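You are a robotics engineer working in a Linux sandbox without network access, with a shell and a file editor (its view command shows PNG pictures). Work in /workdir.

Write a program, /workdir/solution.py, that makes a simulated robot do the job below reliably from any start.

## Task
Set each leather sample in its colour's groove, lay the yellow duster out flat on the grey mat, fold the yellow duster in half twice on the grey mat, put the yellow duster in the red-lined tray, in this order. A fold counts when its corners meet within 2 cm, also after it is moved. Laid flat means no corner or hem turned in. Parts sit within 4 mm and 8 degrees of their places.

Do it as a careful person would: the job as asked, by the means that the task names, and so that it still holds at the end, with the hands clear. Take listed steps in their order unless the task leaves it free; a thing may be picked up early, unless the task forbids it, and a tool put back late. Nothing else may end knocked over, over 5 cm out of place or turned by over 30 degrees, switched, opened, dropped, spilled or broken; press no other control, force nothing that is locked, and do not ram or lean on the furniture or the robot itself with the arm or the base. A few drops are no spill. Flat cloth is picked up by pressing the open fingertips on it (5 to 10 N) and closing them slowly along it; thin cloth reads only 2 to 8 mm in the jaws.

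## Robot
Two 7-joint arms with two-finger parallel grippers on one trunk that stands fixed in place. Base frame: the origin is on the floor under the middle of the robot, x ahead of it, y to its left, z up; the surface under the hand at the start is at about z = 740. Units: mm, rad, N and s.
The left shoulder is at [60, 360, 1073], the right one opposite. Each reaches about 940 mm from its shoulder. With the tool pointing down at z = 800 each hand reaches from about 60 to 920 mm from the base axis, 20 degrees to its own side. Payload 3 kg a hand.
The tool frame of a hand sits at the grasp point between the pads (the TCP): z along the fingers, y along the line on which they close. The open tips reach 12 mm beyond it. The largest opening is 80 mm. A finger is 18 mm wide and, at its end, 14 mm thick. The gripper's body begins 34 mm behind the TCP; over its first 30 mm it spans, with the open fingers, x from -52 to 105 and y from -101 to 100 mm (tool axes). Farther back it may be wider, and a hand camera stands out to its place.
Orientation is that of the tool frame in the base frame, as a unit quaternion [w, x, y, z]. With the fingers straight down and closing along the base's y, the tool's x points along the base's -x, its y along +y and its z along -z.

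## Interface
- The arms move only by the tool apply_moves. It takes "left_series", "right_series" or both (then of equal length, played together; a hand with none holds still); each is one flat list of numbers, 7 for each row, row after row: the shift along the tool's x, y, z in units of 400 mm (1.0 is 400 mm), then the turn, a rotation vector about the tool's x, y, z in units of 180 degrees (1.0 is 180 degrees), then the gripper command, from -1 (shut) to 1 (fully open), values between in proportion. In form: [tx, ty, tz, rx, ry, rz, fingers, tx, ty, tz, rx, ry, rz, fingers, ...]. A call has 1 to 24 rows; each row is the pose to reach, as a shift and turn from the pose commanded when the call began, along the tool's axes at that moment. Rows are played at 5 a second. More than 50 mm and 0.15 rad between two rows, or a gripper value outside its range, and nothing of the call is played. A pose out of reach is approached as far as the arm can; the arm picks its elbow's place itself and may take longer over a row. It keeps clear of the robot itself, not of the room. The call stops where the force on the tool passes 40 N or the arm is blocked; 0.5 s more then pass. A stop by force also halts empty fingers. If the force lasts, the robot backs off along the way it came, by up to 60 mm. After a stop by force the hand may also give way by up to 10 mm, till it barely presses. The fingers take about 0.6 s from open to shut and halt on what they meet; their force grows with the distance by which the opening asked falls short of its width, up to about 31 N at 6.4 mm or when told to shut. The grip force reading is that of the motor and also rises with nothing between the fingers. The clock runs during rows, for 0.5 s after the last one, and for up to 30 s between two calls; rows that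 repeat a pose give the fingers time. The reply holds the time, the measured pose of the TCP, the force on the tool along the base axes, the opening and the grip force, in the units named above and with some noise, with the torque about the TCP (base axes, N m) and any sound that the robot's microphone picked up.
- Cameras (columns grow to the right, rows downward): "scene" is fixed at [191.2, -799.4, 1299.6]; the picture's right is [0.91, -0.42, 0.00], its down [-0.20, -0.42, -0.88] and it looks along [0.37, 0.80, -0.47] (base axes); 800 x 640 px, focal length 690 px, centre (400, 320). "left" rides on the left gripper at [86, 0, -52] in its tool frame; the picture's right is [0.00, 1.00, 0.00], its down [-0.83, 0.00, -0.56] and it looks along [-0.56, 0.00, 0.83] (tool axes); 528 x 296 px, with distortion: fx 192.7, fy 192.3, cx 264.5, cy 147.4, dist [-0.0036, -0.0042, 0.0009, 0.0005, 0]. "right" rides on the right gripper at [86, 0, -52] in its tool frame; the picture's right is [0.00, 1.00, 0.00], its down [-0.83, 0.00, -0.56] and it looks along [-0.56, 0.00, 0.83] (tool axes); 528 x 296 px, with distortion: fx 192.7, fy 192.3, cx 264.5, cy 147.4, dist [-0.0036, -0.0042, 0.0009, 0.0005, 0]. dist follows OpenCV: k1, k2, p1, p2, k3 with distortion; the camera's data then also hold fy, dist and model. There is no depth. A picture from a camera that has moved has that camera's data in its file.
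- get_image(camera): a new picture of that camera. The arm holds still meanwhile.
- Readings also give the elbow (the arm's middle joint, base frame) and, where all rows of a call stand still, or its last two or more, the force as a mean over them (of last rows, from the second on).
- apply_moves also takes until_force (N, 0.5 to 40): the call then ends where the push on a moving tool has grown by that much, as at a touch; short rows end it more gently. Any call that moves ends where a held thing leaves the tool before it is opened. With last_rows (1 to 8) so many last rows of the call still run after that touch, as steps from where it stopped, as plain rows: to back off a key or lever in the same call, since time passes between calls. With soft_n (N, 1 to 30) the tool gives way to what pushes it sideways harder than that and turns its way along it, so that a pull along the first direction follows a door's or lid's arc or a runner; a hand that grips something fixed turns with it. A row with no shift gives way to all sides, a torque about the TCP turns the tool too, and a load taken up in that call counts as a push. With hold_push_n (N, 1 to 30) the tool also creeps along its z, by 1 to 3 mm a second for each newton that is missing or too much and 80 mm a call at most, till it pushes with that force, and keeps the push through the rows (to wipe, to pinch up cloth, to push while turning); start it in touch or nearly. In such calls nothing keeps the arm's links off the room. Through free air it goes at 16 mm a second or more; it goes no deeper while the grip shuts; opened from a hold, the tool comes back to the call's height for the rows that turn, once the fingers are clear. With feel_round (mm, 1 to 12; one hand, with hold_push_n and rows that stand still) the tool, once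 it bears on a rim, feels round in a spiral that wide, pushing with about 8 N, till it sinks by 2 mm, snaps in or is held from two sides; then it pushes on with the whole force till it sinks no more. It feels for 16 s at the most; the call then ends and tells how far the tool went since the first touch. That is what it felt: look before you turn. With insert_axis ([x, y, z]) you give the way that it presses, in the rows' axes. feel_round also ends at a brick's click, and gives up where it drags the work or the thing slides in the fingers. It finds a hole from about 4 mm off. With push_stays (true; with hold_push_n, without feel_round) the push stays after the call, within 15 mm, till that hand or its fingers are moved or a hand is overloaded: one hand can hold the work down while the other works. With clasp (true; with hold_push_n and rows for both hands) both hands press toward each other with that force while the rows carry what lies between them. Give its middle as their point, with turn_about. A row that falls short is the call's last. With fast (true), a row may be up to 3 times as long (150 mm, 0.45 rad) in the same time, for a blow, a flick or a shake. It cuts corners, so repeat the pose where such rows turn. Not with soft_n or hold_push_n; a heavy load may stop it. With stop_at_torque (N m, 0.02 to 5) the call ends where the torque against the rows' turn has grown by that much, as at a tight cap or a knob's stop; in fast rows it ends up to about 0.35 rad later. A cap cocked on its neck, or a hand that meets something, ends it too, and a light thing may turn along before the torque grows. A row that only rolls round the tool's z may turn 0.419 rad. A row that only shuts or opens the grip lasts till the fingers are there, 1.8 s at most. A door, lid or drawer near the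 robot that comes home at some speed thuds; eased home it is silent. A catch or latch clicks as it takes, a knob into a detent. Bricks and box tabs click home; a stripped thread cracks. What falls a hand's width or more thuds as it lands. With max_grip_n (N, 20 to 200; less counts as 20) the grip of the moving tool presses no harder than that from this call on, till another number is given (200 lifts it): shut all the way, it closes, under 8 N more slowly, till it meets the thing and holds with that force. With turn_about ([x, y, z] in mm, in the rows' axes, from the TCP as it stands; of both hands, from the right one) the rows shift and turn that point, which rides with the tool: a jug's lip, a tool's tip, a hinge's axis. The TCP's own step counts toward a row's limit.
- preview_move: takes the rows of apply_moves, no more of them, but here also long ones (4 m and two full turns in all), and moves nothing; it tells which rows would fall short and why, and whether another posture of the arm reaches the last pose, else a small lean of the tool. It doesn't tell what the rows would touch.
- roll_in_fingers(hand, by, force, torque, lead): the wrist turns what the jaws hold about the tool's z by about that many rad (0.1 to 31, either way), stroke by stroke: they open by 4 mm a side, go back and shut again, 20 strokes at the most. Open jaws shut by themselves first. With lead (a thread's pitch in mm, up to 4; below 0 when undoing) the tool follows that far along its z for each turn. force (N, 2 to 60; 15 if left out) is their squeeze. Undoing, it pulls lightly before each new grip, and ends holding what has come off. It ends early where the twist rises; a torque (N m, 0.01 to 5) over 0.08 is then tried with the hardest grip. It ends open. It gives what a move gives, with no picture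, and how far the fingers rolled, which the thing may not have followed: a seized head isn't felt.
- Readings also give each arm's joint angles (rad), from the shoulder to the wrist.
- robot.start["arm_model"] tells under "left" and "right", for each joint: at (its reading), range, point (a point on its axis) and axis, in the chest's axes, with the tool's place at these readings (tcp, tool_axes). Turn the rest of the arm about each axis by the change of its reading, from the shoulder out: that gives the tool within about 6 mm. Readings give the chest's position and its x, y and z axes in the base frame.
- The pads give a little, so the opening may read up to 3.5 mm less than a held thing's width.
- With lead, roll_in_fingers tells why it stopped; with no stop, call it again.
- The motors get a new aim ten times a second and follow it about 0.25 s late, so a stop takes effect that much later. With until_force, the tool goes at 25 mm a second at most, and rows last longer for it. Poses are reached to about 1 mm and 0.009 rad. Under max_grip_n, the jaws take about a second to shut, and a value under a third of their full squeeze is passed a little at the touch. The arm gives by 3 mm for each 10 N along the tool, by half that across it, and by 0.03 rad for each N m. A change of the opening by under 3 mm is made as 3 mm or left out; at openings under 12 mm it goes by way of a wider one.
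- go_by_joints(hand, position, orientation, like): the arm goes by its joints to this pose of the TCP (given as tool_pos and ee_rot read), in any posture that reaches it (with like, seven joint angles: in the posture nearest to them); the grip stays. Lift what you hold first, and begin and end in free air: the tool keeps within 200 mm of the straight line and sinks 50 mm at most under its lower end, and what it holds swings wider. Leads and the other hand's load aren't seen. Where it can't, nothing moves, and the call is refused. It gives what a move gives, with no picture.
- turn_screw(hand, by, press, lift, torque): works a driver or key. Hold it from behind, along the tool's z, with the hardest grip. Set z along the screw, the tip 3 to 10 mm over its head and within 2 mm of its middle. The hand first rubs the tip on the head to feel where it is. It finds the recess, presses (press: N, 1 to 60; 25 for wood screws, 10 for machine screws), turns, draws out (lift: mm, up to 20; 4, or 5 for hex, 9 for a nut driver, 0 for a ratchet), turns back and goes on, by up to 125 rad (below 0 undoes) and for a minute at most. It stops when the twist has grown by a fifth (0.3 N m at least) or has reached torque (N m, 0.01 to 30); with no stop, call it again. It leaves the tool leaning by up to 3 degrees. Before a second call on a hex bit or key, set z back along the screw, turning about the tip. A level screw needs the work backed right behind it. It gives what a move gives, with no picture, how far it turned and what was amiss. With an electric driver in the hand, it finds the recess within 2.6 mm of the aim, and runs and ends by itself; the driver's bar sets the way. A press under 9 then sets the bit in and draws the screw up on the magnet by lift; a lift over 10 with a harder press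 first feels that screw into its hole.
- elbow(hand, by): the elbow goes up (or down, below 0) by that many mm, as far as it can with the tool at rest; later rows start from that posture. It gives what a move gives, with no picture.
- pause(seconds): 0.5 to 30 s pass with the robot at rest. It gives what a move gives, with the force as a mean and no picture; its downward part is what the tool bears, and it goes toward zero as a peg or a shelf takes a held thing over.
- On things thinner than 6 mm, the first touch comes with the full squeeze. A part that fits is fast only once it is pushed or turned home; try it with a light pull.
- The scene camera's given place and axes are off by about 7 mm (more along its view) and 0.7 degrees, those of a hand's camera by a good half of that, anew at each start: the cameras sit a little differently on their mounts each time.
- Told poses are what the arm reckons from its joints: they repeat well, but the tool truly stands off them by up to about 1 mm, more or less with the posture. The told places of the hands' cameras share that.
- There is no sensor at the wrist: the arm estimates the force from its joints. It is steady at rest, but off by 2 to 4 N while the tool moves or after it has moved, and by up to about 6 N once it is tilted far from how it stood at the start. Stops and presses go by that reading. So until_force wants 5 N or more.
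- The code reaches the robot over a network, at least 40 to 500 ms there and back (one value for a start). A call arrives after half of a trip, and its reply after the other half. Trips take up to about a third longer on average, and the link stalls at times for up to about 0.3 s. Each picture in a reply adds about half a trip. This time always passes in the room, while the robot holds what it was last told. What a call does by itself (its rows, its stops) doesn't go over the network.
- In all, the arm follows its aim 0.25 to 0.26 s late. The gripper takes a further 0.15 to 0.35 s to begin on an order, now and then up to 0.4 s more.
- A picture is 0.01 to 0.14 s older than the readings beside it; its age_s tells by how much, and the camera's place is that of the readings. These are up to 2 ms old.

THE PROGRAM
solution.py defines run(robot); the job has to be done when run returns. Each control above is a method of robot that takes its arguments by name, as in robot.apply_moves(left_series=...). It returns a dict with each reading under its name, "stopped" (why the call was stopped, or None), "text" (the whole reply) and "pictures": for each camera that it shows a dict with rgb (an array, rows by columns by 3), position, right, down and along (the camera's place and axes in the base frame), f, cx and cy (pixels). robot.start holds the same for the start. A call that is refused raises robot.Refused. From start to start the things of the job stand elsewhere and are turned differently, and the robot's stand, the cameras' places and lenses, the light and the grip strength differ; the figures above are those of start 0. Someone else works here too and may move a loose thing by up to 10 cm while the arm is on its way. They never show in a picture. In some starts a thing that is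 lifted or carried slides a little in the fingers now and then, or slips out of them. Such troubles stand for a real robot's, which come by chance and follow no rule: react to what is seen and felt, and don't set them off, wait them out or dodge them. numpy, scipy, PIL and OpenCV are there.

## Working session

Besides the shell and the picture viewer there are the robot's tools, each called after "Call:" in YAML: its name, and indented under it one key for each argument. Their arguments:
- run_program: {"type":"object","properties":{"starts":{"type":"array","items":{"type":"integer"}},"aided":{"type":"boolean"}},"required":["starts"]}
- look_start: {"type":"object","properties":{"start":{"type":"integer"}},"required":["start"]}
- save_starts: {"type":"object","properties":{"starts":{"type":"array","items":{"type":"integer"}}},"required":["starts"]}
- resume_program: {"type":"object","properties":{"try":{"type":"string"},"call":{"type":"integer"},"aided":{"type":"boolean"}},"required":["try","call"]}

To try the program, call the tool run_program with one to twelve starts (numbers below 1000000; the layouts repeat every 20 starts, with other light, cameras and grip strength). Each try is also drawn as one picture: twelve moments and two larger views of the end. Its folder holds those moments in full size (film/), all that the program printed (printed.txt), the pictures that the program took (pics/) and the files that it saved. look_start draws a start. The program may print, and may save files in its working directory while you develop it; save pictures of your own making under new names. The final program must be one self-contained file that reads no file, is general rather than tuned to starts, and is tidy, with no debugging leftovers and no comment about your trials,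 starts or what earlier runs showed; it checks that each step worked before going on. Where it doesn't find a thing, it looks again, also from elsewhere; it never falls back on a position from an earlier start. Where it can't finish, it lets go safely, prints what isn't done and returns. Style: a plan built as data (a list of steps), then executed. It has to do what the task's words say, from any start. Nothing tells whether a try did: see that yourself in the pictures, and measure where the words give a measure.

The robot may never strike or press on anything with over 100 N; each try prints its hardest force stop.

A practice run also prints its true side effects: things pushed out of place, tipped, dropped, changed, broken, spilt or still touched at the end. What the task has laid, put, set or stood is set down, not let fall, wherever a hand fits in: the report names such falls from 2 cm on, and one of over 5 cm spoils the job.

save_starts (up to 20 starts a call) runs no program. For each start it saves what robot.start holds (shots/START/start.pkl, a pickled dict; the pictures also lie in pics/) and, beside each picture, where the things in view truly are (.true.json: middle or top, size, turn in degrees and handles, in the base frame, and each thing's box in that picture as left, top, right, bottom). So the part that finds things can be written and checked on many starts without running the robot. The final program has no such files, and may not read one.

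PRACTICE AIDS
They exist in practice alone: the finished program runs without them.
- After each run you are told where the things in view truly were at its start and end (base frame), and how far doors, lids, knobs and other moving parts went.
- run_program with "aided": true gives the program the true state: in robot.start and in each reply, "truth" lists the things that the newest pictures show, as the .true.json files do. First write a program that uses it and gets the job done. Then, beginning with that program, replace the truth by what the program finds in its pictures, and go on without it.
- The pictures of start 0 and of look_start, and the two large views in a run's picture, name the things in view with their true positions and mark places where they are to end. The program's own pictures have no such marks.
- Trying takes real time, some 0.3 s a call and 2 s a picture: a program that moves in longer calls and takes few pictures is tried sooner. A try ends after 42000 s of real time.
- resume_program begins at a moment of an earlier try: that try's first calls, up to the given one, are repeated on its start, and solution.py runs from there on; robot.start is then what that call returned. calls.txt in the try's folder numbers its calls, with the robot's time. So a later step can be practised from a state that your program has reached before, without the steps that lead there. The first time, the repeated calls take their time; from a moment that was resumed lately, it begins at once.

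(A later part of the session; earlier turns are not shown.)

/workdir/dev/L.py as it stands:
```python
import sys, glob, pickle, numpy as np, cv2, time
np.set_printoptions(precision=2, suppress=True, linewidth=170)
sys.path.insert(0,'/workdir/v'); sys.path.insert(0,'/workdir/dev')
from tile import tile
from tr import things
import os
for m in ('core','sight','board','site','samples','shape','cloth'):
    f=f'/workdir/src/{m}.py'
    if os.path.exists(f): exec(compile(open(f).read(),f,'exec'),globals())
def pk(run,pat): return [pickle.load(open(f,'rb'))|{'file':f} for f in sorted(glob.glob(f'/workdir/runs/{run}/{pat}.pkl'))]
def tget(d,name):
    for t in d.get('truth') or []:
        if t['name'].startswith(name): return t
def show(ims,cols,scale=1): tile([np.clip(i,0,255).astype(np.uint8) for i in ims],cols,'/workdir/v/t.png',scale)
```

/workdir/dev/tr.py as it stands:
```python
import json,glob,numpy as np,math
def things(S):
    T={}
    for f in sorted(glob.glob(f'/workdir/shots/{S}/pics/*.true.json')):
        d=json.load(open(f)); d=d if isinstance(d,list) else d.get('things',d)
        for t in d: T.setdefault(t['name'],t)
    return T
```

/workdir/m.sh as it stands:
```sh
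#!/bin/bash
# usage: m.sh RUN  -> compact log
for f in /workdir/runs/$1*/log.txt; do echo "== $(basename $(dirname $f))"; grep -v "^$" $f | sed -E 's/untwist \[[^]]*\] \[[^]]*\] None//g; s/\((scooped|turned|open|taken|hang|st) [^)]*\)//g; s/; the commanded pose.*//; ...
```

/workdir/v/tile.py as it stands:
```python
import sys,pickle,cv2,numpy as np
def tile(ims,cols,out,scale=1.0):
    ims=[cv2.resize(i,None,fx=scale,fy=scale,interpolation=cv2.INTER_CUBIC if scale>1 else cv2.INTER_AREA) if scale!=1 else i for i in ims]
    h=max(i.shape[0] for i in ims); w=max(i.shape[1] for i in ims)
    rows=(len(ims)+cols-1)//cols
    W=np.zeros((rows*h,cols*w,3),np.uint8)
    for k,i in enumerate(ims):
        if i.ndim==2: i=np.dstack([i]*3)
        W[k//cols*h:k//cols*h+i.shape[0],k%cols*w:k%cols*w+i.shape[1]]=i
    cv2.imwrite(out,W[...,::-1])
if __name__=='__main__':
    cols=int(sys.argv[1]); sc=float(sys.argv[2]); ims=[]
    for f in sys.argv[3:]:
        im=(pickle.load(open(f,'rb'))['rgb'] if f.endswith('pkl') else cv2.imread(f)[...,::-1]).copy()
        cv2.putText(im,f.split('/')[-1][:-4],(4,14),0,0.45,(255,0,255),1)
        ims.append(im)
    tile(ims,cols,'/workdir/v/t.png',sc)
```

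```bash
cd /workdir; ./m.sh 111
```

```text
== 111_start41
get_bearings: left [] 754.7 right [] 755.1 check [] stray 0.03
spread:  tip #2:39 w1.9 hang 312 [17 0.34] A 92 [120. 76.] 1 309 #0:2 w1.9 span 279>278 [18 0.35] D 137 [200. 45.] 1 209 #1:16 w1.9 span 166>180 [19 0.60] 
spread:  w9.9 w4.0 span 209>236 [20 0.87] 
spread:  w1.9 w2.2 span 257>264 [21 0.94 295x293 k5 d6] [22 0.95 296x296 k8 d6] [23 0.97 298x299 k3 d5] 
fold_first: w2.2 w2.2 [24 0.49 149x300 r0 d4 T2 4,-12,14 T1 1,-5,0] 
fold_second: w10.2 w8.4 [28 0.25 154x156 r1060 d7 T2 -73,-114,-3 T1 -65,-115,-3 B1 -67,-110,-3 max 135] [29 0.26 169x153 r16 d18 T2 8,-6,-10 T1 23,-9,-10 B1 23,-2,-10 max 27] lack 3 [32 0.26 169x153 r10 d17 T2 8,-5,-9 T1 23,-8,-9 B1 23,-1,-9 max 26] 
put_away: [35 0.26 169x153 r18 d17 T2 8,-5,-9 T1 23,-8,-9 B1 23,-1,-9 max 26] w5.3 (down T2 15,-25,-9 T1 25,-30,-6 B1 27,-29,-9 max 41) [38 0.27 173x158 r256 d9 T2 14,-25,-9 T1 24,-30,-6 B1 26,-28,-9 max 39] lack 24 [39 0.26 173x152 r190 d10 T2 15,-20,-9 T1 24,-24,-6 B1 26,-23,-9 max 36] [42 0.26 173x154 r197 d9 T2 15,-20,-9 T1 24,-24,-6 B1 26,-23,-9 max 36] [] 568.3
spread:  tip #3:0 w1.6 hang 330 [45 0.32] A 43 [ 22. 127.] 10 361 #0:8 w1.6 span 334>334 [46 0.48] D 94 [260. 270.] 3 264 #1:2 w2.2 span 242>263 [47 0.76] 
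spread:  w1.9 w2.2 span 254>263 [48 0.97 299x296 k7 d10] [49 0.97 297x298 k5 d9] [50 0.98 298x299 k1 d2] 
fold_first: w2.2 w1.9 [51 0.49 150x300 r0 d5 T2 -2,-6,0 T1 -3,-4,1] 
fold_second: w3.1 w1.6 [55 0.25 154x154 r0 d4 T2 -5,2,-1 T1 3,-2,-9 B1 2,9,-11 max 14] [58 0.25 154x154 r0 d4 T2 -5,1,0 T1 3,-3,-8 B1 2,8,-10 max 14] 
put_away: [61 0.25 154x154 r0 d4 T2 -5,1,0 T1 3,-3,-8 B1 2,8,-10 max 14] w10.2 (down T2 4,-9,7 T1 11,-17,-2 B1 8,-9,-5 max 20) [64 0.26 157x156 r46 d3 T2 4,-9,7 T1 11,-16,-1 B1 8,-8,-4 max 19] lack 17 [65 0.26 157x153 r0 d3 T2 3,-4,2 T1 9,-4,-9 B1 7,-1,-10 max 13] [68 0.26 157x153 r0 d4 T2 3,-4,2 T1 9,-4,-9 B1 7,-1,-10 max 13] UNDONE 967.8
spread:  tip #1:4 w0.6 w0.0 w0.0 !the fingers did not catch the cloth
spread:  tip #0:123 w2.2 hang 290 [72 0.30] A 84 [ 29. 127.] 4 314 #0:3 w7.4 span 284>284 [73 0.49] D 97 [240. 88.] 4 242 #3:4 w1.9 span 216>226 [74 0.85] 
spread:  w2.2 w2.2 span 256>264 [75 0.95 298x296 k13 d15] [76 0.95 298x297 k13 d16] [77 0.96 297x298 k10 d9] [78 0.97 297x298 k5 d7] 
fold_first: w2.2 w2.2 [79 0.49 151x302 r0 d7 T2 0,-10,10 T1 0,-6,1] 
fold_second: w2.5 w0.9 [83 0.26 164x152 r1489 d5 T2 5,-6,-9 T1 15,-12,-14 B1 11,0,-14 max 24] [84 0.26 169x155 r953 d9 T2 13,-11,-6 T1 25,-19,-6 B1 22,-9,-6 max 32] lack 3 [87 0.26 170x154 r914 d9 T2 13,-10,-5 T1 25,-19,-5 B1 22,-9,-5 max 32] 
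put_away: [90 0.26 170x154 r924 d9 T2 13,-10,-5 T1 25,-19,-5 B1 22,-9,-5 max 32] w2.8 (down T2 15,-22,-6 T1 24,-28,-3 B1 21,-22,-6 max 37) [93 0.27 171x159 r165 d11 T2 15,-21,-6 T1 24,-27,-3 B1 21,-21,-6 max 36] lack 20 [94 0.26 173x150 r136 d8 T2 14,-19,-6 T1 23,-19,-11 B1 20,-19,-12 max 32] [97 0.26 173x151 r139 d9 T2 14,-19,-6 T1 23,-19,-11 B1 20,-19,-12 max 32] UNDONE 1471.9
2983
== 111_start44
get_bearings: left [] 754.5 right [] 754.2 check [] stray 0.01
spread:  tip #2:38 w3.0 hang 286 [17 0.27] A 43 [ 95. 112.] 8 296 #0:4 w1.8 span 280>279 [18 0.32] D 97 [166. 53.] 3 234 #1:25 w1.8 span 206>228 [19 0.79] 
spread:  w2.4 w2.4 span 252>262 [20 0.93 294x290 k8 d6] [21 0.95 297x294 k6 d8] [22 0.96 297x296 k5 d5] 
fold_first: w2.1 w2.1 [23 0.49 149x303 r0 d5 T2 0,-9,2 T1 -3,-9,0] 
fold_second: w3.0 w2.1 [27 0.24 158x150 r0 d6 T2 -7,4,-6 T1 -8,4,-7 B1 -4,14,-7 max 16] [30 0.24 159x150 r0 d6 T2 -6,3,-6 T1 -7,3,-7 B1 -3,13,-7 max 15] 
put_away: [33 0.24 159x149 r0 d6 T2 -6,3,-6 T1 -7,3,-7 B1 -3,13,-7 max 15] w12.0 (down T2 -5,2,-6 T1 -3,-10,-7 B1 1,-2,-8 max 13) [36 0.25 157x153 r1 d3 T2 -5,2,-6 T1 -3,-10,-7 B1 1,-2,-8 max 13] lack 10 [37 0.25 157x152 r0 d3 T2 -5,2,-6 T1 -2,-10,-7 B1 1,-1,-8 max 12] [40 0.25 157x153 r1 d3 T2 -5,2,-6 T1 -2,-10,-7 B1 1,-1,-8 max 12] [] 427.9
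spread:  tip #0:2 w0.0 w0.0 w0.0 !the fingers did not catch the cloth
spread:  tip #2:130 w2.4 hang 306 [44 0.33] A 89 [47. 70.] 1 323 #0:2 w2.1 span 295>293 [45 0.59] D 95 [238. 281.] 5 257 #3:2 SHORT
STOP 533.8 [go:308, travel:858, press:1505, pinch:1513] an arm cant follow the way
 [46 0.61] 
spread:  tip #2:13 w0.0 w0.0 w2.4 hang 316 [48 0.37] A 101 [189. 53.] 4 322 #3:3 w1.8 span 292>290 [49 0.54] D 95 [241. 266.] 3 254 #0:2 w1.8 span 226>262 [50 0.78] 
spread:  w2.1 w2.4 span 260>264 [51 0.94 294x292 k1 d5] [52 0.95 295x295 k-3 d6] [53 0.97 298x298 k-1 d4] 
fold_first: w2.1 w2.4 [54 0.48 150x299 r0 d8 T2 0,-1,0 T1 4,15,13] 
fold_second: w2.4 w3.0 [58 0.24 153x148 r59 d5 T2 6,-9,4 T1 5,-9,2 B1 7,-17,-10 max 21] lack -10 [61 0.25 153x148 r77 d5 T2 6,-11,3 T1 5,-11,2 B1 8,-17,-9 max 21] 
put_away: [64 0.25 153x149 r71 d5 T2 6,-11,3 T1 5,-11,2 B1 8,-17,-9 max 21] STOP 899.0 [go:308, pinch:1524, scoop:1532, put_away:1954] stopped in row 9 (left hand): the held thing left the tool
w8.1 (down T2 4,-10,2 T1 13,-26,3 B1 13,-32,-9 max 36) [67 0.27 162x157 r750 d6 T2 4,-10,1 T1 13,-26,2 B1 14,-32,-10 max 36] lack 19 [68 0.26 162x153 r502 d6 T2 5,-9,1 T1 16,-16,12 B1 14,-20,-10 max 26] [71 0.26 162x154 r515 d6 T2 5,-9,1 T1 16,-16,12 B1 14,-20,-10 max 26] [] 939.3
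spread:  tip #2:1 w1.8 hang 354 [74 0.46] A 96 [152. 111.] 3 341 #3:2 w1.8 span 310>318 [75 0.40] D 92 [118. 231.] 1 230 #2:3 w2.1 span 211>263 [76 0.72] 
spread:  w2.4 w2.1 span 248>264 [77 0.95 298x297 k9 d11] [78 0.96 298x295 k3 d12] [79 0.96 298x297 k5 d6] 
spread:  w2.1 w2.1 span 261>263 [80 0.95 296x296 k-4 d7] [81 0.98 295x299 k-2 d5] [82 0.98 299x298 k-2 d6] [83 0.98 298x298 k-1 d5] 
fold_first: w2.1 w2.1 [84 0.49 150x301 r0 d4 T2 -2,-5,14 T1 0,-1,0] 
fold_second: w2.4 w0.0 !the fingers did not catch the layers
 [85 0.48 148x299 r0 d10 T2 11,6,18 T1 -1,1,1] 
fold_second: w3.3 w2.1 [89 0.26 155x162 r62 d6 T2 7,-20,-9 T1 11,-8,-8 B1 11,-7,-9 max 23] [92 0.26 156x162 r110 d6 T2 5,-19,-6 T1 11,-7,-5 B1 11,-6,-6 max 21] 
put_away: [95 0.26 157x162 r108 d6 T2 5,-19,-6 T1 11,-7,-5 B1 11,-6,-6 max 21] w6.6 (down T2 6,-16,-10 T1 13,-16,-9 B1 13,-16,-10 max 23) [98 0.25 161x153 r79 d7 T2 7,-15,-9 T1 14,-15,-8 B1 14,-15,-9 max 22] lack 11 [99 0.26 160x154 r92 d6 T2 6,-12,-10 T1 13,-12,-9 B1 13,-12,-10 max 20] [102 0.26 160x154 r91 d6 T2 6,-12,-10 T1 13,-12,-9 B1 13,-12,-10 max 20] [] 1454.0
3049
== 111_start46
get_bearings: left [] 754.5 right [] 754.5 check [] stray 0.04
make_room: check [] stray 0.06
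slid [ -0.8 -17.64 -1.26] 0.5440298999175468
spread:  tip #2:92 w4.0 hang 200 [18 0.22] A 165 [46. 58.] 0 184 #0:26 !no corner has come free
spread:  tip #2:53 w2.6 hang 200 [22 0.20] A 100 [23. 23.] 2 220 #0:10 w2.3 span 187>187 [23 0.50] D 96 [190. 130.] 3 256 #1:1 SHORT
STOP 217.0 [go:308, travel:858, press:1505, pinch:1513] an arm cant follow the way
 [24 0.51] 
spread:  tip #2:84 w3.0 hang 200 [26 0.26] A 106 [ 27. 128.] 2 237 #0:10 w2.3 span 209>208 [27 0.39] D 83 [250. 70.] 5 270 #1:3 w0.0 w2.0 span 238>254 [28 0.62] 
spread:  w2.0 w2.0 span 206>212 [29 0.79] 
spread:  w2.6 w2.3 span 212>263 [30 0.79] 
spread:  w2.0 w2.3 span 246>264 [31 0.93 292x297 k19 d27] [32 0.92] [33 0.95 292x298 k3 d6] 
fold_first: w2.3 w2.3 [34 0.48 149x306 r20 d11 T2 -2,-9,0 T1 21,-3,12] 
fold_second: w10.6 w0.0 !the fingers did not catch the layers
 [35 0.46 145x303 r24 d12 T2 0,-2,5 T1 19,-2,11] 
fold_second: w11.2 w3.6 [39 0.24 154x151 r1065 d4 T2 -35,-99,8 T1 -25,-102,-1 B1 -39,-95,-4 max 105] [40 0.25 151x150 r0 d5 T2 4,-5,1 T1 16,-5,-6 B1 3,2,-9 max 18] [43 0.25 152x151 r0 d6 T2 5,-6,1 T1 17,-6,-6 B1 4,1,-9 max 19] 
put_away: [46 0.25 152x151 r0 d5 T2 5,-6,1 T1 17,-6,-6 B1 4,1,-9 max 19] w2.3 (down T2 4,-19,2 T1 13,-21,-6 B1 10,-23,-10 max 27) [49 0.25 160x151 r316 d5 T2 4,-18,2 T1 13,-19,-7 B1 10,-20,-10 max 24] lack 6 [52 0.25 160x151 r203 d4 T2 4,-17,2 T1 13,-19,-7 B1 11,-20,-10 max 25] [] 857.9
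spread:  tip #0:141 w2.0 hang 200 [55 0.25] A 42 [35. 16.] 20 283 #0:24 w2.3 span 252>252 [56 0.37] D 90 [157. 110.] 3 269 #1:2 w2.0 span 234>263 [57 0.75] 
spread:  w2.3 w2.6 span 256>264 [58 0.95 296x297 k14 d15] [59 0.96 297x297 k10 d16] [60 0.97 296x298 k10 d10] [61 0.97 296x299 k2 d3] 
fold_first: w2.3 w2.3 [62 0.49 149x307 r60 d6 T2 -1,-8,1 T1 13,0,14] 
fold_second: STOP 1140.8 [go:308, pinch:1524, scoop:1532, fold_second:1881] stopped in row 9 (left hand): the held thing left the tool
w10.2 w0.0 !the fingers did not catch the layers
 [63 0.48 148x308 r54 d14 T2 -1,-8,13 T1 14,1,14] 
fold_second: w10.9 w4.3 [67 0.25 158x148 r1305 d7 T2 -41,-109,-12 T1 -51,-101,-9 B1 -61,-96,-18 max 117] [68 0.25 156x151 r396 d7 T2 12,-17,0 T1 0,-9,-2 B1 -8,-3,-7 max 25] [71 0.25 155x151 r345 d7 T2 13,-18,1 T1 1,-10,-1 B1 -7,-4,-6 max 25] 
put_away: [74 0.25 157x149 r376 d8 T2 13,-18,1 T1 1,-10,-1 B1 -7,-4,-6 max 25] w12.5 (down T2 9,-19,3 T1 1,-22,3 B1 -3,-20,-5 max 22) [77 0.25 155x151 r391 d3 T2 8,-19,3 T1 0,-21,3 B1 -4,-19,-5 max 21] lack 3 [80 0.25 155x151 r388 d3 T2 7,-20,2 T1 1,-22,3 B1 -4,-20,-5 max 22] [] 1377.4
spread:  tip #1:134 w2.0 hang 300 [83 0.33] A 62 [55. 99.] 11 310 #0:13 w11.6 span 276>277 [84 0.32] D 90 [202. 174.] 4 263 #1:4 w2.0 span 236>263 [85 0.76] 
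spread:  w2.0 w2.0 span 264>264 [86 0.92] [87 0.94 298x294 k13 d14] [88 0.96 298x298 k10 d5] [89 0.97 294x302 k9 d4] 
fold_first: w2.3 w2.3 [90 0.49 150x304 r0 d6 T2 -1,-10,1 T1 4,3,15] 
fold_second: STOP 1657.9 [go:308, pinch:1524, scoop:1532, fold_second:1881] stopped in row 9 (left hand): the held thing left the tool
w9.6 w3.0 [94 0.25 154x151 r1325 d5 T2 -68,-95,12 T1 -66,-104,5 B1 -67,-101,-2 max 123] [95 0.25 159x151 r13 d7 T2 6,-2,0 T1 12,-6,-3 B1 11,-3,-11 max 16] lack 3 [98 0.25 159x150 r0 d6 T2 6,-3,0 T1 12,-6,-3 B1 11,-3,-11 max 16] 
put_away: [101 0.25 159x150 r0 d7 T2 6,-3,0 T1 12,-6,-3 B1 11,-3,-11 max 16] w11.6 (down T2 12,-13,5 T1 17,-17,1 B1 15,-16,-9 max 24) [104 0.26 166x153 r370 d8 T2 13,-12,5 T1 17,-16,1 B1 16,-15,-9 max 24] lack 15 [105 0.26 165x150 r215 d8 T2 12,-7,7 T1 16,-10,4 B1 15,-11,-9 max 21] [108 0.26 166x151 r274 d9 T2 12,-7,7 T1 16,-10,4 B1 15,-11,-9 max 21] UNDONE 1853.3
3874
== 111_start48
get_bearings: left [] 754.8 right [] 754.4 check [] stray 0.01
make_room: check [] stray 0.02
slid [ -2.8 -33.61 -4.42] 5.666585496868834
spread:  tip #2:45 w1.8 hang 200 [20 0.23] A 142 [35. 28.] 1 267 #1:6 w2.8 span 233>235 [21 0.37] D 95 [178. 172.] 3 254 #3:0 w2.3 span 220>264 [23 0.34] 
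spread:  tip #0:31 w1.9 hang 308 SHORT
STOP 224.1 [go:308, travel:858, look_down:1443, glance:1466] an arm cant follow the way
 [25 0.30] 
spread:  tip #0:54 w2.2 hang 280 [27 0.40] A 89 [123. 124.] 3 306 #3:1 w2.4 span 275>275 [28 0.44] D 94 [238. 219.] 2 256 #0:1 w0.0 w2.0 span 224>262 [29 0.93 290x295 k3 d9] [30 0.93 288x295 k8 d7] [31 0.96 297x297 k-1 d5] 
fold_first: w2.1 w2.3 [32 0.48 150x302 r37 d5 T2 19,-7,2 T1 -3,0,0] 
fold_second: w3.7 w8.2 [36 0.24 157x155 r0 d4 T2 12,0,0 T1 -2,8,-4 B1 4,6,-4 max 17] [39 0.24 156x155 r0 d4 T2 14,-1,0 T1 -1,8,-4 B1 5,6,-4 max 18] 
put_away: [42 0.24 156x155 r0 d3 T2 14,-1,0 T1 -1,8,-4 B1 5,6,-4 max 18] w10.4 (down T2 22,-11,9 T1 4,-12,0 B1 8,-11,-1 max 26) [45 0.25 156x152 r0 d6 T2 22,-11,9 T1 4,-12,0 B1 8,-11,-1 max 26] lack 3 [48 0.25 156x151 r8 d5 T2 23,-12,9 T1 4,-13,0 B1 9,-12,-1 max 27] [] 591.2
spread:  tip #3:2 w0.0 w2.6 hang 200 [51 0.24] A 56 [141. 129.] 11 244 #3:139 w1.6 span 230>230 [52 0.25] D 123 [11. 89.] 1 131 #0:1 !no second corner has come free
spread:  tip #3:128 w3.4 hang 200 [56 0.24] A 95 [35. 41.] 1 233 #2:4 w2.8 span 202>201 [57 0.30] D 61 [164. 22.] 14 195 #1:19 !no second corner has come free
spread:  tip #0:8 w3.5 hang 200 [60 0.27] A 153 [63. 52.] 0 230 #2:17 w2.4 span 198>197 [61 0.29] D 77 [ 28. 118.] 4 122 #2:3 !no second corner has come free
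spread:  tip #2:3 w0.0 w0.1 w2.0 hang 200 SHORT
STOP 879.8 [go:308, travel:858, look_down:1443, glance:1466] an arm cant follow the way
 [65 0.24] 
spread:  tip #0:2 w6.4 hang 306 [67 0.27] A 35 [92. 52.] 0 305 #2:5 w2.4 span 275>276 [68 0.35] D 103 [29. 35.] 5 251 #1:5 w2.0 span 218>239 [69 0.71] 
spread:  w2.0 w1.9 span 214>251 [70 0.95 299x294 k12 d7] [71 0.96 299x297 k7 d5] [72 0.97 298x297 k5 d4] 
fold_first: w1.9 w2.3 [73 0.49 151x302 r0 d9 T2 1,-11,9 T1 2,-6,6] 
fold_second: w4.5 w1.6 [77 0.25 154x154 r0 d4 T2 1,-5,-14 T1 7,-8,-10 B1 4,2,-13 max 15] [80 0.26 154x154 r0 d3 T2 1,-5,-14 T1 7,-8,-10 B1 4,2,-14 max 15] 
put_away: [83 0.25 153x154 r0 d3 T2 1,-5,-14 T1 7,-8,-10 B1 4,2,-14 max 15] STOP 1259.1 [go:308, pinch:1524, scoop:1532, put_away:1954] stopped in row 9 (left hand): the held thing left the tool
w6.3 (down T2 9,-28,-10 T1 14,-33,-8 B1 10,-25,-13 max 37) [86 0.26 162x155 r187 d7 T2 9,-28,-9 T1 14,-32,-7 B1 10,-24,-12 max 36] lack 16 [87 0.26 162x157 r173 d6 T2 8,-27,-11 T1 12,-31,-9 B1 9,-23,-13 max 34] [90 0.26 162x156 r181 d6 T2 8,-27,-11 T1 12,-31,-9 B1 9,-23,-13 max 34] [] 1300.5
spread:  tip #2:2 w1.9 hang 200 [93 0.33] A 92 [159. 135.] 3 254 #3:127 w2.1 span 230>230 [94 0.31] D 99 [ 95. 251.] 2 109 #3:3 !no second corner has come free
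spread:  tip #3:131 w1.6 hang 200 [98 0.31] A 80 [112. 34.] 6 300 #0:3 w1.8 span 266>267 [99 0.48] D 126 [205. 27.] 1 213 #1:20 w2.0 span 169>174 [100 0.76] 
spread:  w2.4 w2.1 span 206>227 [101 0.93 297x295 k22 d19] 
spread:  w2.4 w2.2 span 240>247 [102 0.88] 
spread:  w2.3 w9.0 span 225>244 [103 0.94 292x297 k8 d16] 
spread:  w2.4 w2.3 span 252>262 [104 0.92] [105 0.93 292x299 k-6 d7] [106 0.96 296x298 k-3 d11] 
spread:  tip #1:15 w1.6 hang 316 [108 0.25] A 74 [64. 17.] 4 284 #3:0 w8.8 STOP 1762.7 [both:1581, raise_and_carry:1594, hang_and_lay:1733, open_up:1711] stopped in row 13 (right hand): the held thing left the tool
[109 0.16] UNDONE 1777.3
4254
== 111_start52
get_bearings: left [] 754.7 right [] 753.8 check [] stray 0.06
make_room: check [] stray 0.13
slid [ -2.42 -34.36 -3.3 ] 2.274421726940858
spread:  tip #2:51 w3.4 hang 298 [20 0.31] A 93 [34. 35.] 2 310 #0:1 w2.2 span 279>277 [21 0.38] D 92 [194. 40.] 6 217 #1:17 w2.5 span 195>238 [23 0.27] 
spread:  tip #2:5 w2.2 hang 200 [25 0.26] A 20 [12. 35.] 0 240 #3:8 w11.8 span 220>219 [26 0.24] D 104 [146. 94.] 2 146 #2:113 !no second corner has come free
spread:  tip #3:8 w4.3 hang 200 [30 0.18] A 69 [59. 57.] 7 202 #2:27 !no corner has come free
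spread:  tip #3:24 w10.8 hang 200 [34 0.26] A 117 [29. 74.] 5 265 #3:48 w1.9 span 231>231 [35 0.49] D 96 [201. 238.] 2 248 #0:2 w1.9 span 213>230 [36 0.69] 
spread:  w2.5 w1.9 span 254>264 [37 0.95 295x295 k-2 d16] [38 0.97 298x299 k0 d17] [39 0.98 300x297 k-0 d4] 
fold_first: w2.2 w1.9 [40 0.51 162x316 r61 d15 T2 31,16,6 T1 -6,17,0] 
fold_second: w3.1 w1.6 [44 0.27 157x171 r147 d39 T2 35,-33,-11 T1 -3,8,-16 B1 3,-8,-16 max 56] lack -43 [47 0.27 158x172 r163 d41 T2 36,-33,-11 T1 -2,7,-16 B1 4,-8,-16 max 55] 
put_away: [50 0.27 157x172 r156 d42 T2 36,-33,-11 T1 -2,7,-16 B1 4,-8,-16 max 55] w6.8 (down T2 32,-33,-17 T1 -2,1,-17 B1 5,-18,-17 max 49) [53 0.26 166x165 r172 d18 T2 32,-33,-17 T1 -2,1,-17 B1 5,-18,-17 max 49] lack 1 !the hand does not reach the spot
[54 0.27 166x167 r159 d18 T2 36,-34,-17 T1 2,-1,-17 B1 9,-19,-17 max 52] UNDONE 701.3
spread:  tip #0:125 w0.0 w2.8 hang 200 [57 0.31] A 91 [ 86. 184.] 3 247 #3:79 w2.2 span 222>220 [58 0.33] D 149 [ 17. 253.] 0 126 #3:8 !no second corner has come free
spread:  tip #0:5 w2.2 hang 288 [62 0.32] A 158 [34. 11.] 0 286 #2:4 w2.2 span 254>252 [63 0.39] D 143 [35. 53.] 1 176 #3:30 !no second corner has come free
spread:  tip #0:73 w1.9 hang 200 [66 0.26] A 95 [ 40. 116.] 1 252 #2:5 w2.5 span 217>217 [67 0.36] D 99 [229. 107.] 3 238 #3:3 STOP 945.3 [go:308, pinch:1524, catch:1555, open_up:1727] stopped in row 8 (left hand): the force on the tool passed its limit at 51 N 
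FORCE [(left, array([446. , 139.9, 756.6]), array([446. , 139.4, 758.2]), array([-47., -7., 0.]), 10.8, [0.4, -0.2, 1.3], [0.316, 0.44, 0.115, 2.581, -0.337, 0.014, -0.063])] stop)
 [68 0.37] 
spread:  tip #2:7 w1.9 hang 308 [70 0.36] A 85 [106. 132.] 4 330 #0:1 w1.9 span 298>300 [71 0.34] D 105 [203. 23.] 7 261 #3:8 w0.0 w2.2 span 230>264 [72 0.58] 
spread:  w3.1 w1.6 span 285>263 [73 0.52] 
spread:  tip #0:4 w2.2 hang 352 [75 0.30] A 52 [120. 347.] 6 350 #2:8 w2.2 span 328>330 [76 0.33] D 103 [146. 35.] 6 247 #3:7 w1.9 span 228>250 [77 0.81] 
spread:  w2.2 w1.9 span 239>250 [78 0.92] [79 0.92] [80 0.96 296x300 k7 d6] [81 0.96 296x300 k8 d7] 
fold_first: w2.2 w2.5 [82 0.45 139x305 r0 d6 T2 -16,-14,1 T1 -19,-10,3] 
fold_second: w2.2 w3.4 SHORT
STOP 1415.0 [fold_second:1892] an arm cant follow the way
 [85 0.23 147x148 r502 d4 T2 -11,-12,-4 T1 -9,-17,-17 B1 7,-7,-22 max 26] UNDONE 1436.8
spread:  tip #1:117 w1.9 hang 304 [88 0.34] A 42 [300. 142.] 10 315 #2:4 w2.2 span 296>295 [89 0.51] D 89 [262. 196.] 4 264 #1:3 w0.9 span 242>264 [91 0.26] 
spread:  tip #2:8 w1.6 hang 346 [93 0.35] A 83 [ 52. 163.] 2 339 #0:0 w0.9 span 308>308 [94 0.58] D 92 [282. 243.] 2 292 #3:2 w2.2 span 264>264 [95 0.80] 
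spread:  w2.2 w1.9 span 255>264 [96 0.95 298x298 k16 d9] [97 0.97 299x299 k7 d6] [98 0.98 301x300 k7 d3] [99 0.99 301x299 k6 d3] 
fold_first: w2.2 w2.2 [100 0.48 151x301 r395 d6 T2 33,-3,0 T1 -1,1,1] 
fold_second: w3.7 w3.7 [104 0.26 157x158 r0 d4 T2 28,-3,3 T1 6,16,-5 B1 6,6,-4 max 30] lack -7 [107 0.26 159x157 r0 d6 T2 29,-3,4 T1 7,16,-5 B1 7,6,-4 max 30] 
put_away: [110 0.26 158x158 r0 d5 T2 29,-3,4 T1 7,16,-5 B1 7,6,-4 max 30] w10.5 (down T2 35,-10,3 T1 17,-9,-9 B1 18,-17,-7 max 37) [113 0.27 168x153 r97 d13 T2 35,-10,3 T1 17,-8,-8 B1 18,-16,-6 max 37] lack -24 STOP 1919.2 [go:308, travel:858, press:1505, pat:1943] stopped in row 11 (left hand): the force on the tool passed its limit at 54 N 
FORCE [(left, array([424.4, 368.5, 918.1]), array([339.7, 295.9, 759.8]), array([-49., -0., -0.]), 0.0, [-1.2, 0.8, 1.0], [0.276, 0.281, -0.25, 2.948, -0.747, -0.112, -0.082])] stop)
 [114 0.27 169x154 r47 d15 T2 35,-14,0 T1 18,-10,-9 B1 18,-18,-7 max 38] UNDONE 1927.8
4413
```

```bash
cd /workdir; ls src/*.bak; for f in src/cloth*.bak; do echo $f; grep -A1 "def fold_second" $f | tail -1; done; cat dev/sv.py; ls runs/111_start46 | tr '\n' ' ' | cut -c1-1800
```

```text
src/cloth_v1.bak
src/cloth_v2.bak
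src/cloth_v3.bak
src/cloth_v4.bak
src/cloth_v5.bak
src/cloth_v1.bak
        """Lifts the strip by the middles of its long edges, turns it and lays it down doubled."""
src/cloth_v2.bak
        """Lifts the strip by the middles of its long edges, turns it and lays it down doubled.
src/cloth_v3.bak
        """Lifts the strip by the middles of its long edges, turns it and lays it down doubled.
src/cloth_v4.bak
        """Turns the strip's right half over like a page: one hand has both hems' corners, the other one the crease."""
src/cloth_v5.bak
        """Turns the strip's right half over like a page: one hand has both hems' corners, the other one the crease."""
# usage: sv.py COLS RUN:n,n ... -> middle crops of hand pictures
from L import *
a=[]
for arg in sys.argv[2:]:
    run,ns=arg.split(':')
    for n in ns.split(','):
        for d in pk(run,'%03d_*'%int(n) if n.isdigit() else '*_'+n):
            im=np.asarray(d['rgb'])[0:250,104:424].copy(); cv2.putText(im,run[9:]+':'+d['file'].split('/')[-1][:-4],(2,12),0,0.42,(255,60,255),1); a.append(im)
show(a,int(sys.argv[1]))
000_l_search_mat.pkl 001_l_get_bearings.pkl 002_l_get_bearings.pkl 003_l_get_bearings.pkl 004_l_get_bearings.pkl 005_l_get_bearings.pkl 006_r_get_bearings.pkl 007_r_get_bearings.pkl 008_r_get_bearings.pkl 009_r_get_bearings.pkl 010_r_get_bearings.pkl 011_r_find_board.pkl 012_r_view_board.pkl 013_r_view_board.pkl 014_l_is_flat.pkl 015_l_find_tray.pkl 016_l_find_tray.pkl 017_r_trail.pkl 018_r_open_up.pkl 019_l_is_flat.pkl 020_l_is_flat.pkl 021_r_trail.pkl 022_r_open_up.pkl 023_l_open_up.pkl 024_l_is_flat.pkl 025_r_trail.pkl 026_r_open_up.pkl 027_l_open_up.pkl 028_l_spread.pkl 029_l_spread.pkl 030_l_spread.pkl 031_l_spread.pkl 032_l_square_up.pkl 033_l_square_up.pkl 034_l_lies_folded.pkl 035_l_lies_folded.pkl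 036_l_scooped.pkl 037_l_turned.pkl 038_l_open.pkl 039_l_unflap.pkl 040_l_fold_second.pkl 041_l_close.pkl 042_l_oblique.pkl 043_l_lies_folded.pkl 044_l_find_tray.pkl 045_l_find_tray.pkl 046_l_put_away.pkl 047_l_taken.pkl 048_l_down.pkl 049_l_even_up.pkl 050_l_close.pkl 051_l_oblique.pkl 052_l_lies_folded.pkl 053_l_is_flat.pkl 054_r_trail.pkl 055_r_open_up.pkl 056_l_open_up.pkl 057_l_spread.pkl 058_l_spread.pkl 059_l_square_up.pkl 060_l_square_up.pkl 061_l_square_up.pkl 062_l_lies_folded.pkl 063_l_lies_folded.pkl 064_l_scooped.pkl 065_l_turned.pkl 066_l_open.pkl 067_l_unflap.pkl 068_l_fold_second.pkl 069_l_close.pkl 070_l_oblique.pkl 071_l_lies_folded.pkl 072_l_find_tray.pkl 073_l_find_tray.pkl 074_l_put_away.pkl 075_l_taken.pkl 076_l_down.pkl 077_l_even_up.pkl 078_l_close.pkl 079_l_oblique.pkl 080_l_lies_folded.pkl 081_l_is_flat.pkl 082_r_trail.pkl 083_r_open_up.pkl 084_l_open_up.pkl 085_l_spread.pkl 086_l_spread.pkl 087_l_square_up.pkl 088_l_square_up.pkl 089_l_square_up.pkl 090_l_lies_folded.pkl 091_l_scooped.pkl 092_l_turned.pkl 093_l_open.pkl 094_l_unflap.pkl 095_l
```

```bash
cd /workdir/dev; python3 sv.py 5 111_start46:34,36,37,41,42,47,48,50,51,52 111_start44:23,24,25,28,29,34,35,38,39,40; cat L.py | head -40; sed -n '/def fold_second/,/def put_away/p' ../src/cloth_v3.bak
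```

```text
import sys, glob, pickle, numpy as np, cv2, time
np.set_printoptions(precision=2, suppress=True, linewidth=170)
sys.path.insert(0,'/workdir/v'); sys.path.insert(0,'/workdir/dev')
from tile import tile
from tr import things
import os
for m in ('core','sight','board','site','samples','shape','cloth'):
    f=f'/workdir/src/{m}.py'
    if os.path.exists(f): exec(compile(open(f).read(),f,'exec'),globals())
def pk(run,pat): return [pickle.load(open(f,'rb'))|{'file':f} for f in sorted(glob.glob(f'/workdir/runs/{run}/{pat}.pkl'))]
def tget(d,name):
    for t in d.get('truth') or []:
        if t['name'].startswith(name): return t
def show(ims,cols,scale=1): tile([np.clip(i,0,255).astype(np.uint8) for i in ims],cols,'/workdir/v/t.png',scale)
    def fold_second(self):
        """Lifts the strip by the middles of its long edges, turns it and lays it down doubled.

        A pinch on the hems would catch only the upper one. So the crease is drawn away from them, which raises a
        pleat of both layers between the open fingers of the other hand.
        """
        site, arms, outline, lane = self.site, self.arms, self.handle(), self.lane()
        ends, along, across = outline.hems()["far"]
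        crease, yaw = outline.nearest((ends["left"].tip + ends["right"].tip) / 2), bearing(across)
        (near, sign), (far, _) = HANDS if crease[1] < 25 else HANDS[::-1]
        turn = (yaw + sign * 180, self.PITCH, 0)
        bias = -2.5 * sign     # the half that will lie underneath has the longer way round the new crease
        arms.move({near: [To(at(crease - 230 * across, site.table + 190), (yaw, 0, 0), 40)],
                   far: [To(site.clear_of_leaflet(at(crease - 250 * sign * along, site.table + 160)), turn)]})
        hems = self.take_crease(far, near, crease - 6 * across + bias * along, turn)
        held = arms.pos(far)
        middle = (hems.ends["left"].tip + hems.ends["right"].tip + (bias + self.unevenness(far, hems)) * along) / 2
        across = unit(held[:2] - middle)
        guide = at(held[:2] - (outline.box()[1].min() - 17) * across, site.contact[near] + 8)
        arms.go(near, To(guide + at(-40 * across, 30), (bearing(across), self.PITCH, 0)), To(guide + (0, 0, 20)), To(guide), step=15)
        self.arms.look(near, 'guide')  #DBG
        guide += at(33 * across, 0)
        arms.move({far: [To(held + (0, 0, 25)), To(held + at(30 * across, 25))], near: [To(), To(guide)]}, step=6)
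        self.arms.look(near, 'pleat')  #DBG
        arms.go(near, *(To(guide + (0, 0, rise), grip=grip) for rise, grip in ((-1, 25), (0, 12), (1, 0), (2, 0), (3, 0))))
        self.arms.look(near, 'shut'); print('pleat w', arms.width(near), end=' '); dbg_cloth(self)  #DBG
        if arms.width(near) < 2.6:
            raise Hitch("the fingers did not catch both hems")
        span = self.between_hands()[1] - 2
        self.raise_and_carry(lane, -130, 165, span + 2, self.PITCH - 5)
        self.arms.look(near, 'hang'); dbg_cloth(self); scene(arms, 'hang2'); print(span, arms.width(near), arms.width(far))  #DBG
        self.lay_folded(lane, span, (-130, 164, 0), (10, 41, 0), (75, 24, 0))
        self.spot, self.folds = placed(vec(20, 0), lane), 2

    def lay_folded(self, frame, span, *way):
        """Draws the hanging duster down along the way of (x, z, lean), and lets go of it with a short stroke onward."""
        self.both(*(self.pair(frame, x, z, span, None, self.PITCH, lean) for x, z, lean in way), step=14)
        x, z, lean = way[-1]
        self.both(*(self.pair(frame, x + shift, z + rise, span, grip, self.PITCH, lean)
                    for shift, rise, grip in ((0, 0, 15), (2, 0, 38), (12, 1, 38), (14, 50, 38))), step=10)
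        self.both(self.pair(frame, x + 40, z + 120, span + 160), step=40)

    def take_packet(self, opening):
        """Takes the folded duster by both ends of its last crease. Returns the crease's frame and the hands' span."""
        arms = self.arms
        ends, along, outward = self.handle().hems()["far"]
        crease = np.r_[(ends["left"].tip + ends["right"].tip) / 2, bearing(outward)]
        span = length(ends["left"].tip - ends["right"].tip) - 30
        # The outer fingers, a little lower than the inner ones, push the crease up into the jaws.
        grasps = self.pair(crease, 8 - opening / 2, 70, span, opening, self.PITCH, 3)
        arms.move({side: [pose._replace(pos=pose.pos + at(90 * sign * along, 60)), pose]
                   for (side, sign), pose in zip(HANDS, grasps.values())})
        starts = {side: self.press(side, pose.pos + TIP * attitude(pose.turn)[:, 2], pose.turn, opening) - (0, 0, 1)
                  for side, pose in grasps.items()}
        scoop = [(0.47 * (opening - width), 0, width) for width in np.linspace(opening, 10, 10)[1:]]
        scoop += [(0.47 * opening, rise, 0) for rise in (2, 4, 5, 6, 7)]
        # The crease is then stood up, and the jaws slide down it to hold the inner layers too.
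        back = 0.47 * opening + 10
        slide = [(back, 14, 0), (back, 19, 0), (back, 20, 20), (back, 19, 20), (back, 18, 20), (back, 11, 20), (back, 5, 20)]
        slide += [(back, rise, 0) for rise in (4, 5, 6, 7, 8, 9)]
        for stroke in (scoop, slide):
            arms.move({side: [To(starts[side] + at(-shift * outward, rise), grip=width) for shift, rise, width in stroke]
                       for side in SIDES})
            print('regrasp', arms.width("left"), arms.width("right"), end=' ')  #DBG
        self.arms.look("left", 'regrasp'); self.arms.look("right", 'regrasp'); dbg_cloth(self)  #DBG
        if not all(map(self.holds, SIDES)):
            raise Hitch("the fingers did not catch the folded duster")
        return crease, span

    def put_away(self):
```

View /workdir/v/t.png

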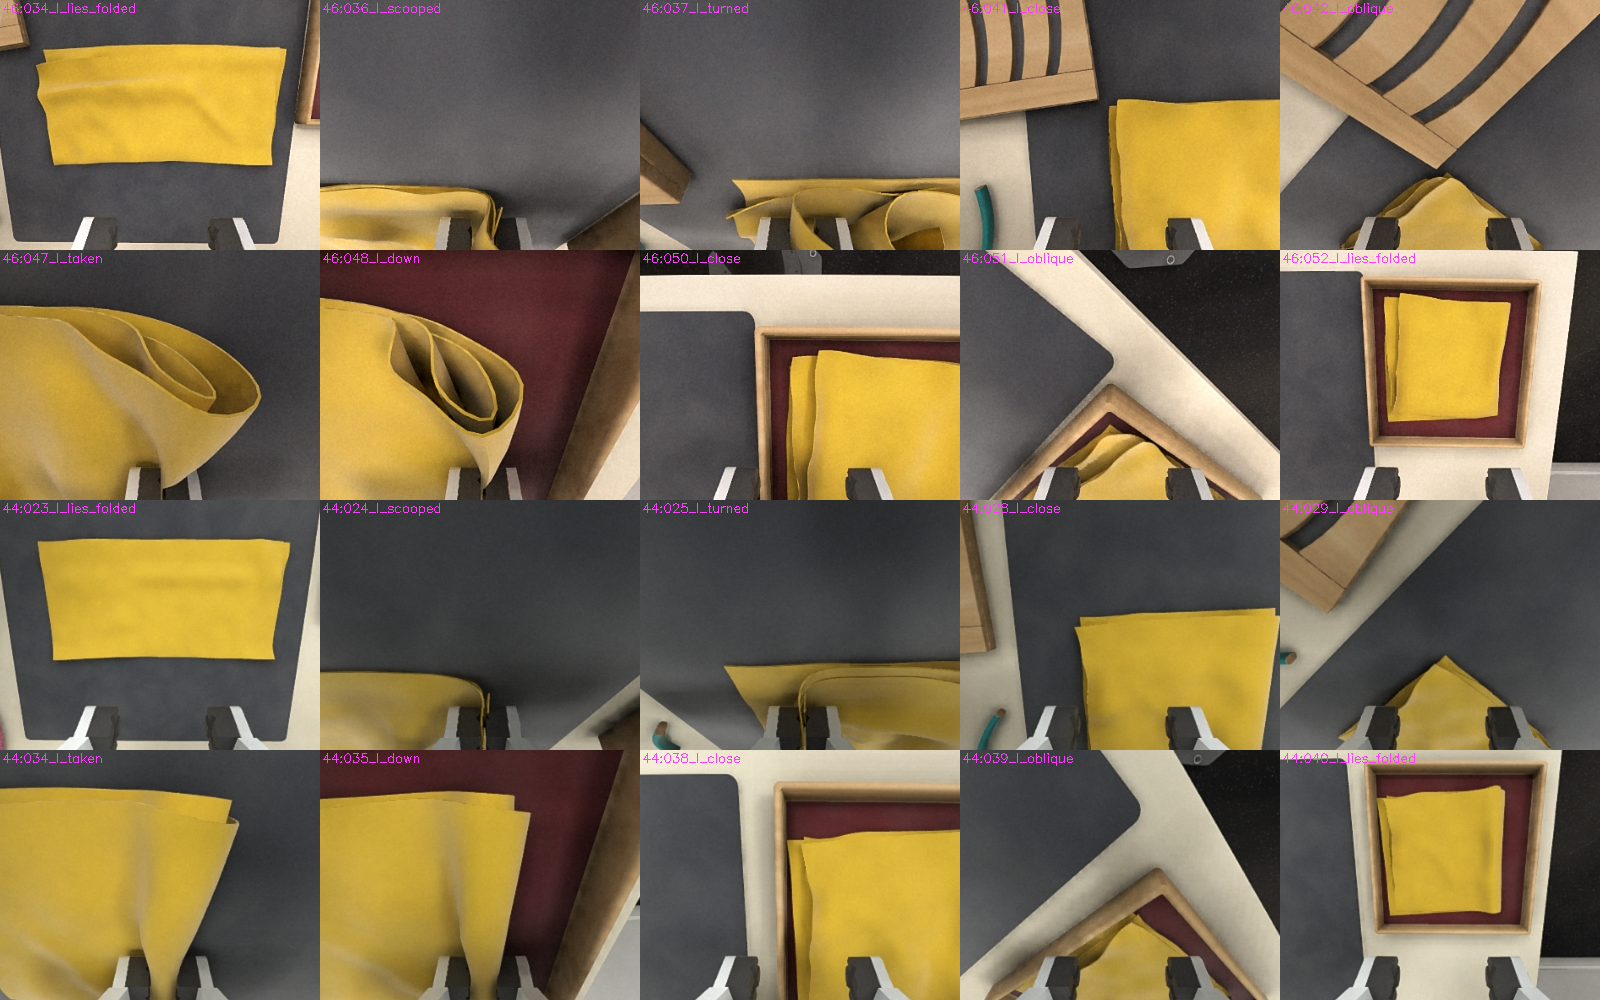

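```bash
cd /workdir/dev; python3 sv.py 5 111_start48:31,32,73 111_start52:39,40,81,82,99,100 111_start46:61,62,90 111_start44:54,84 111_start41:24,25,26,80,81,83
```

```text
(no output)
```

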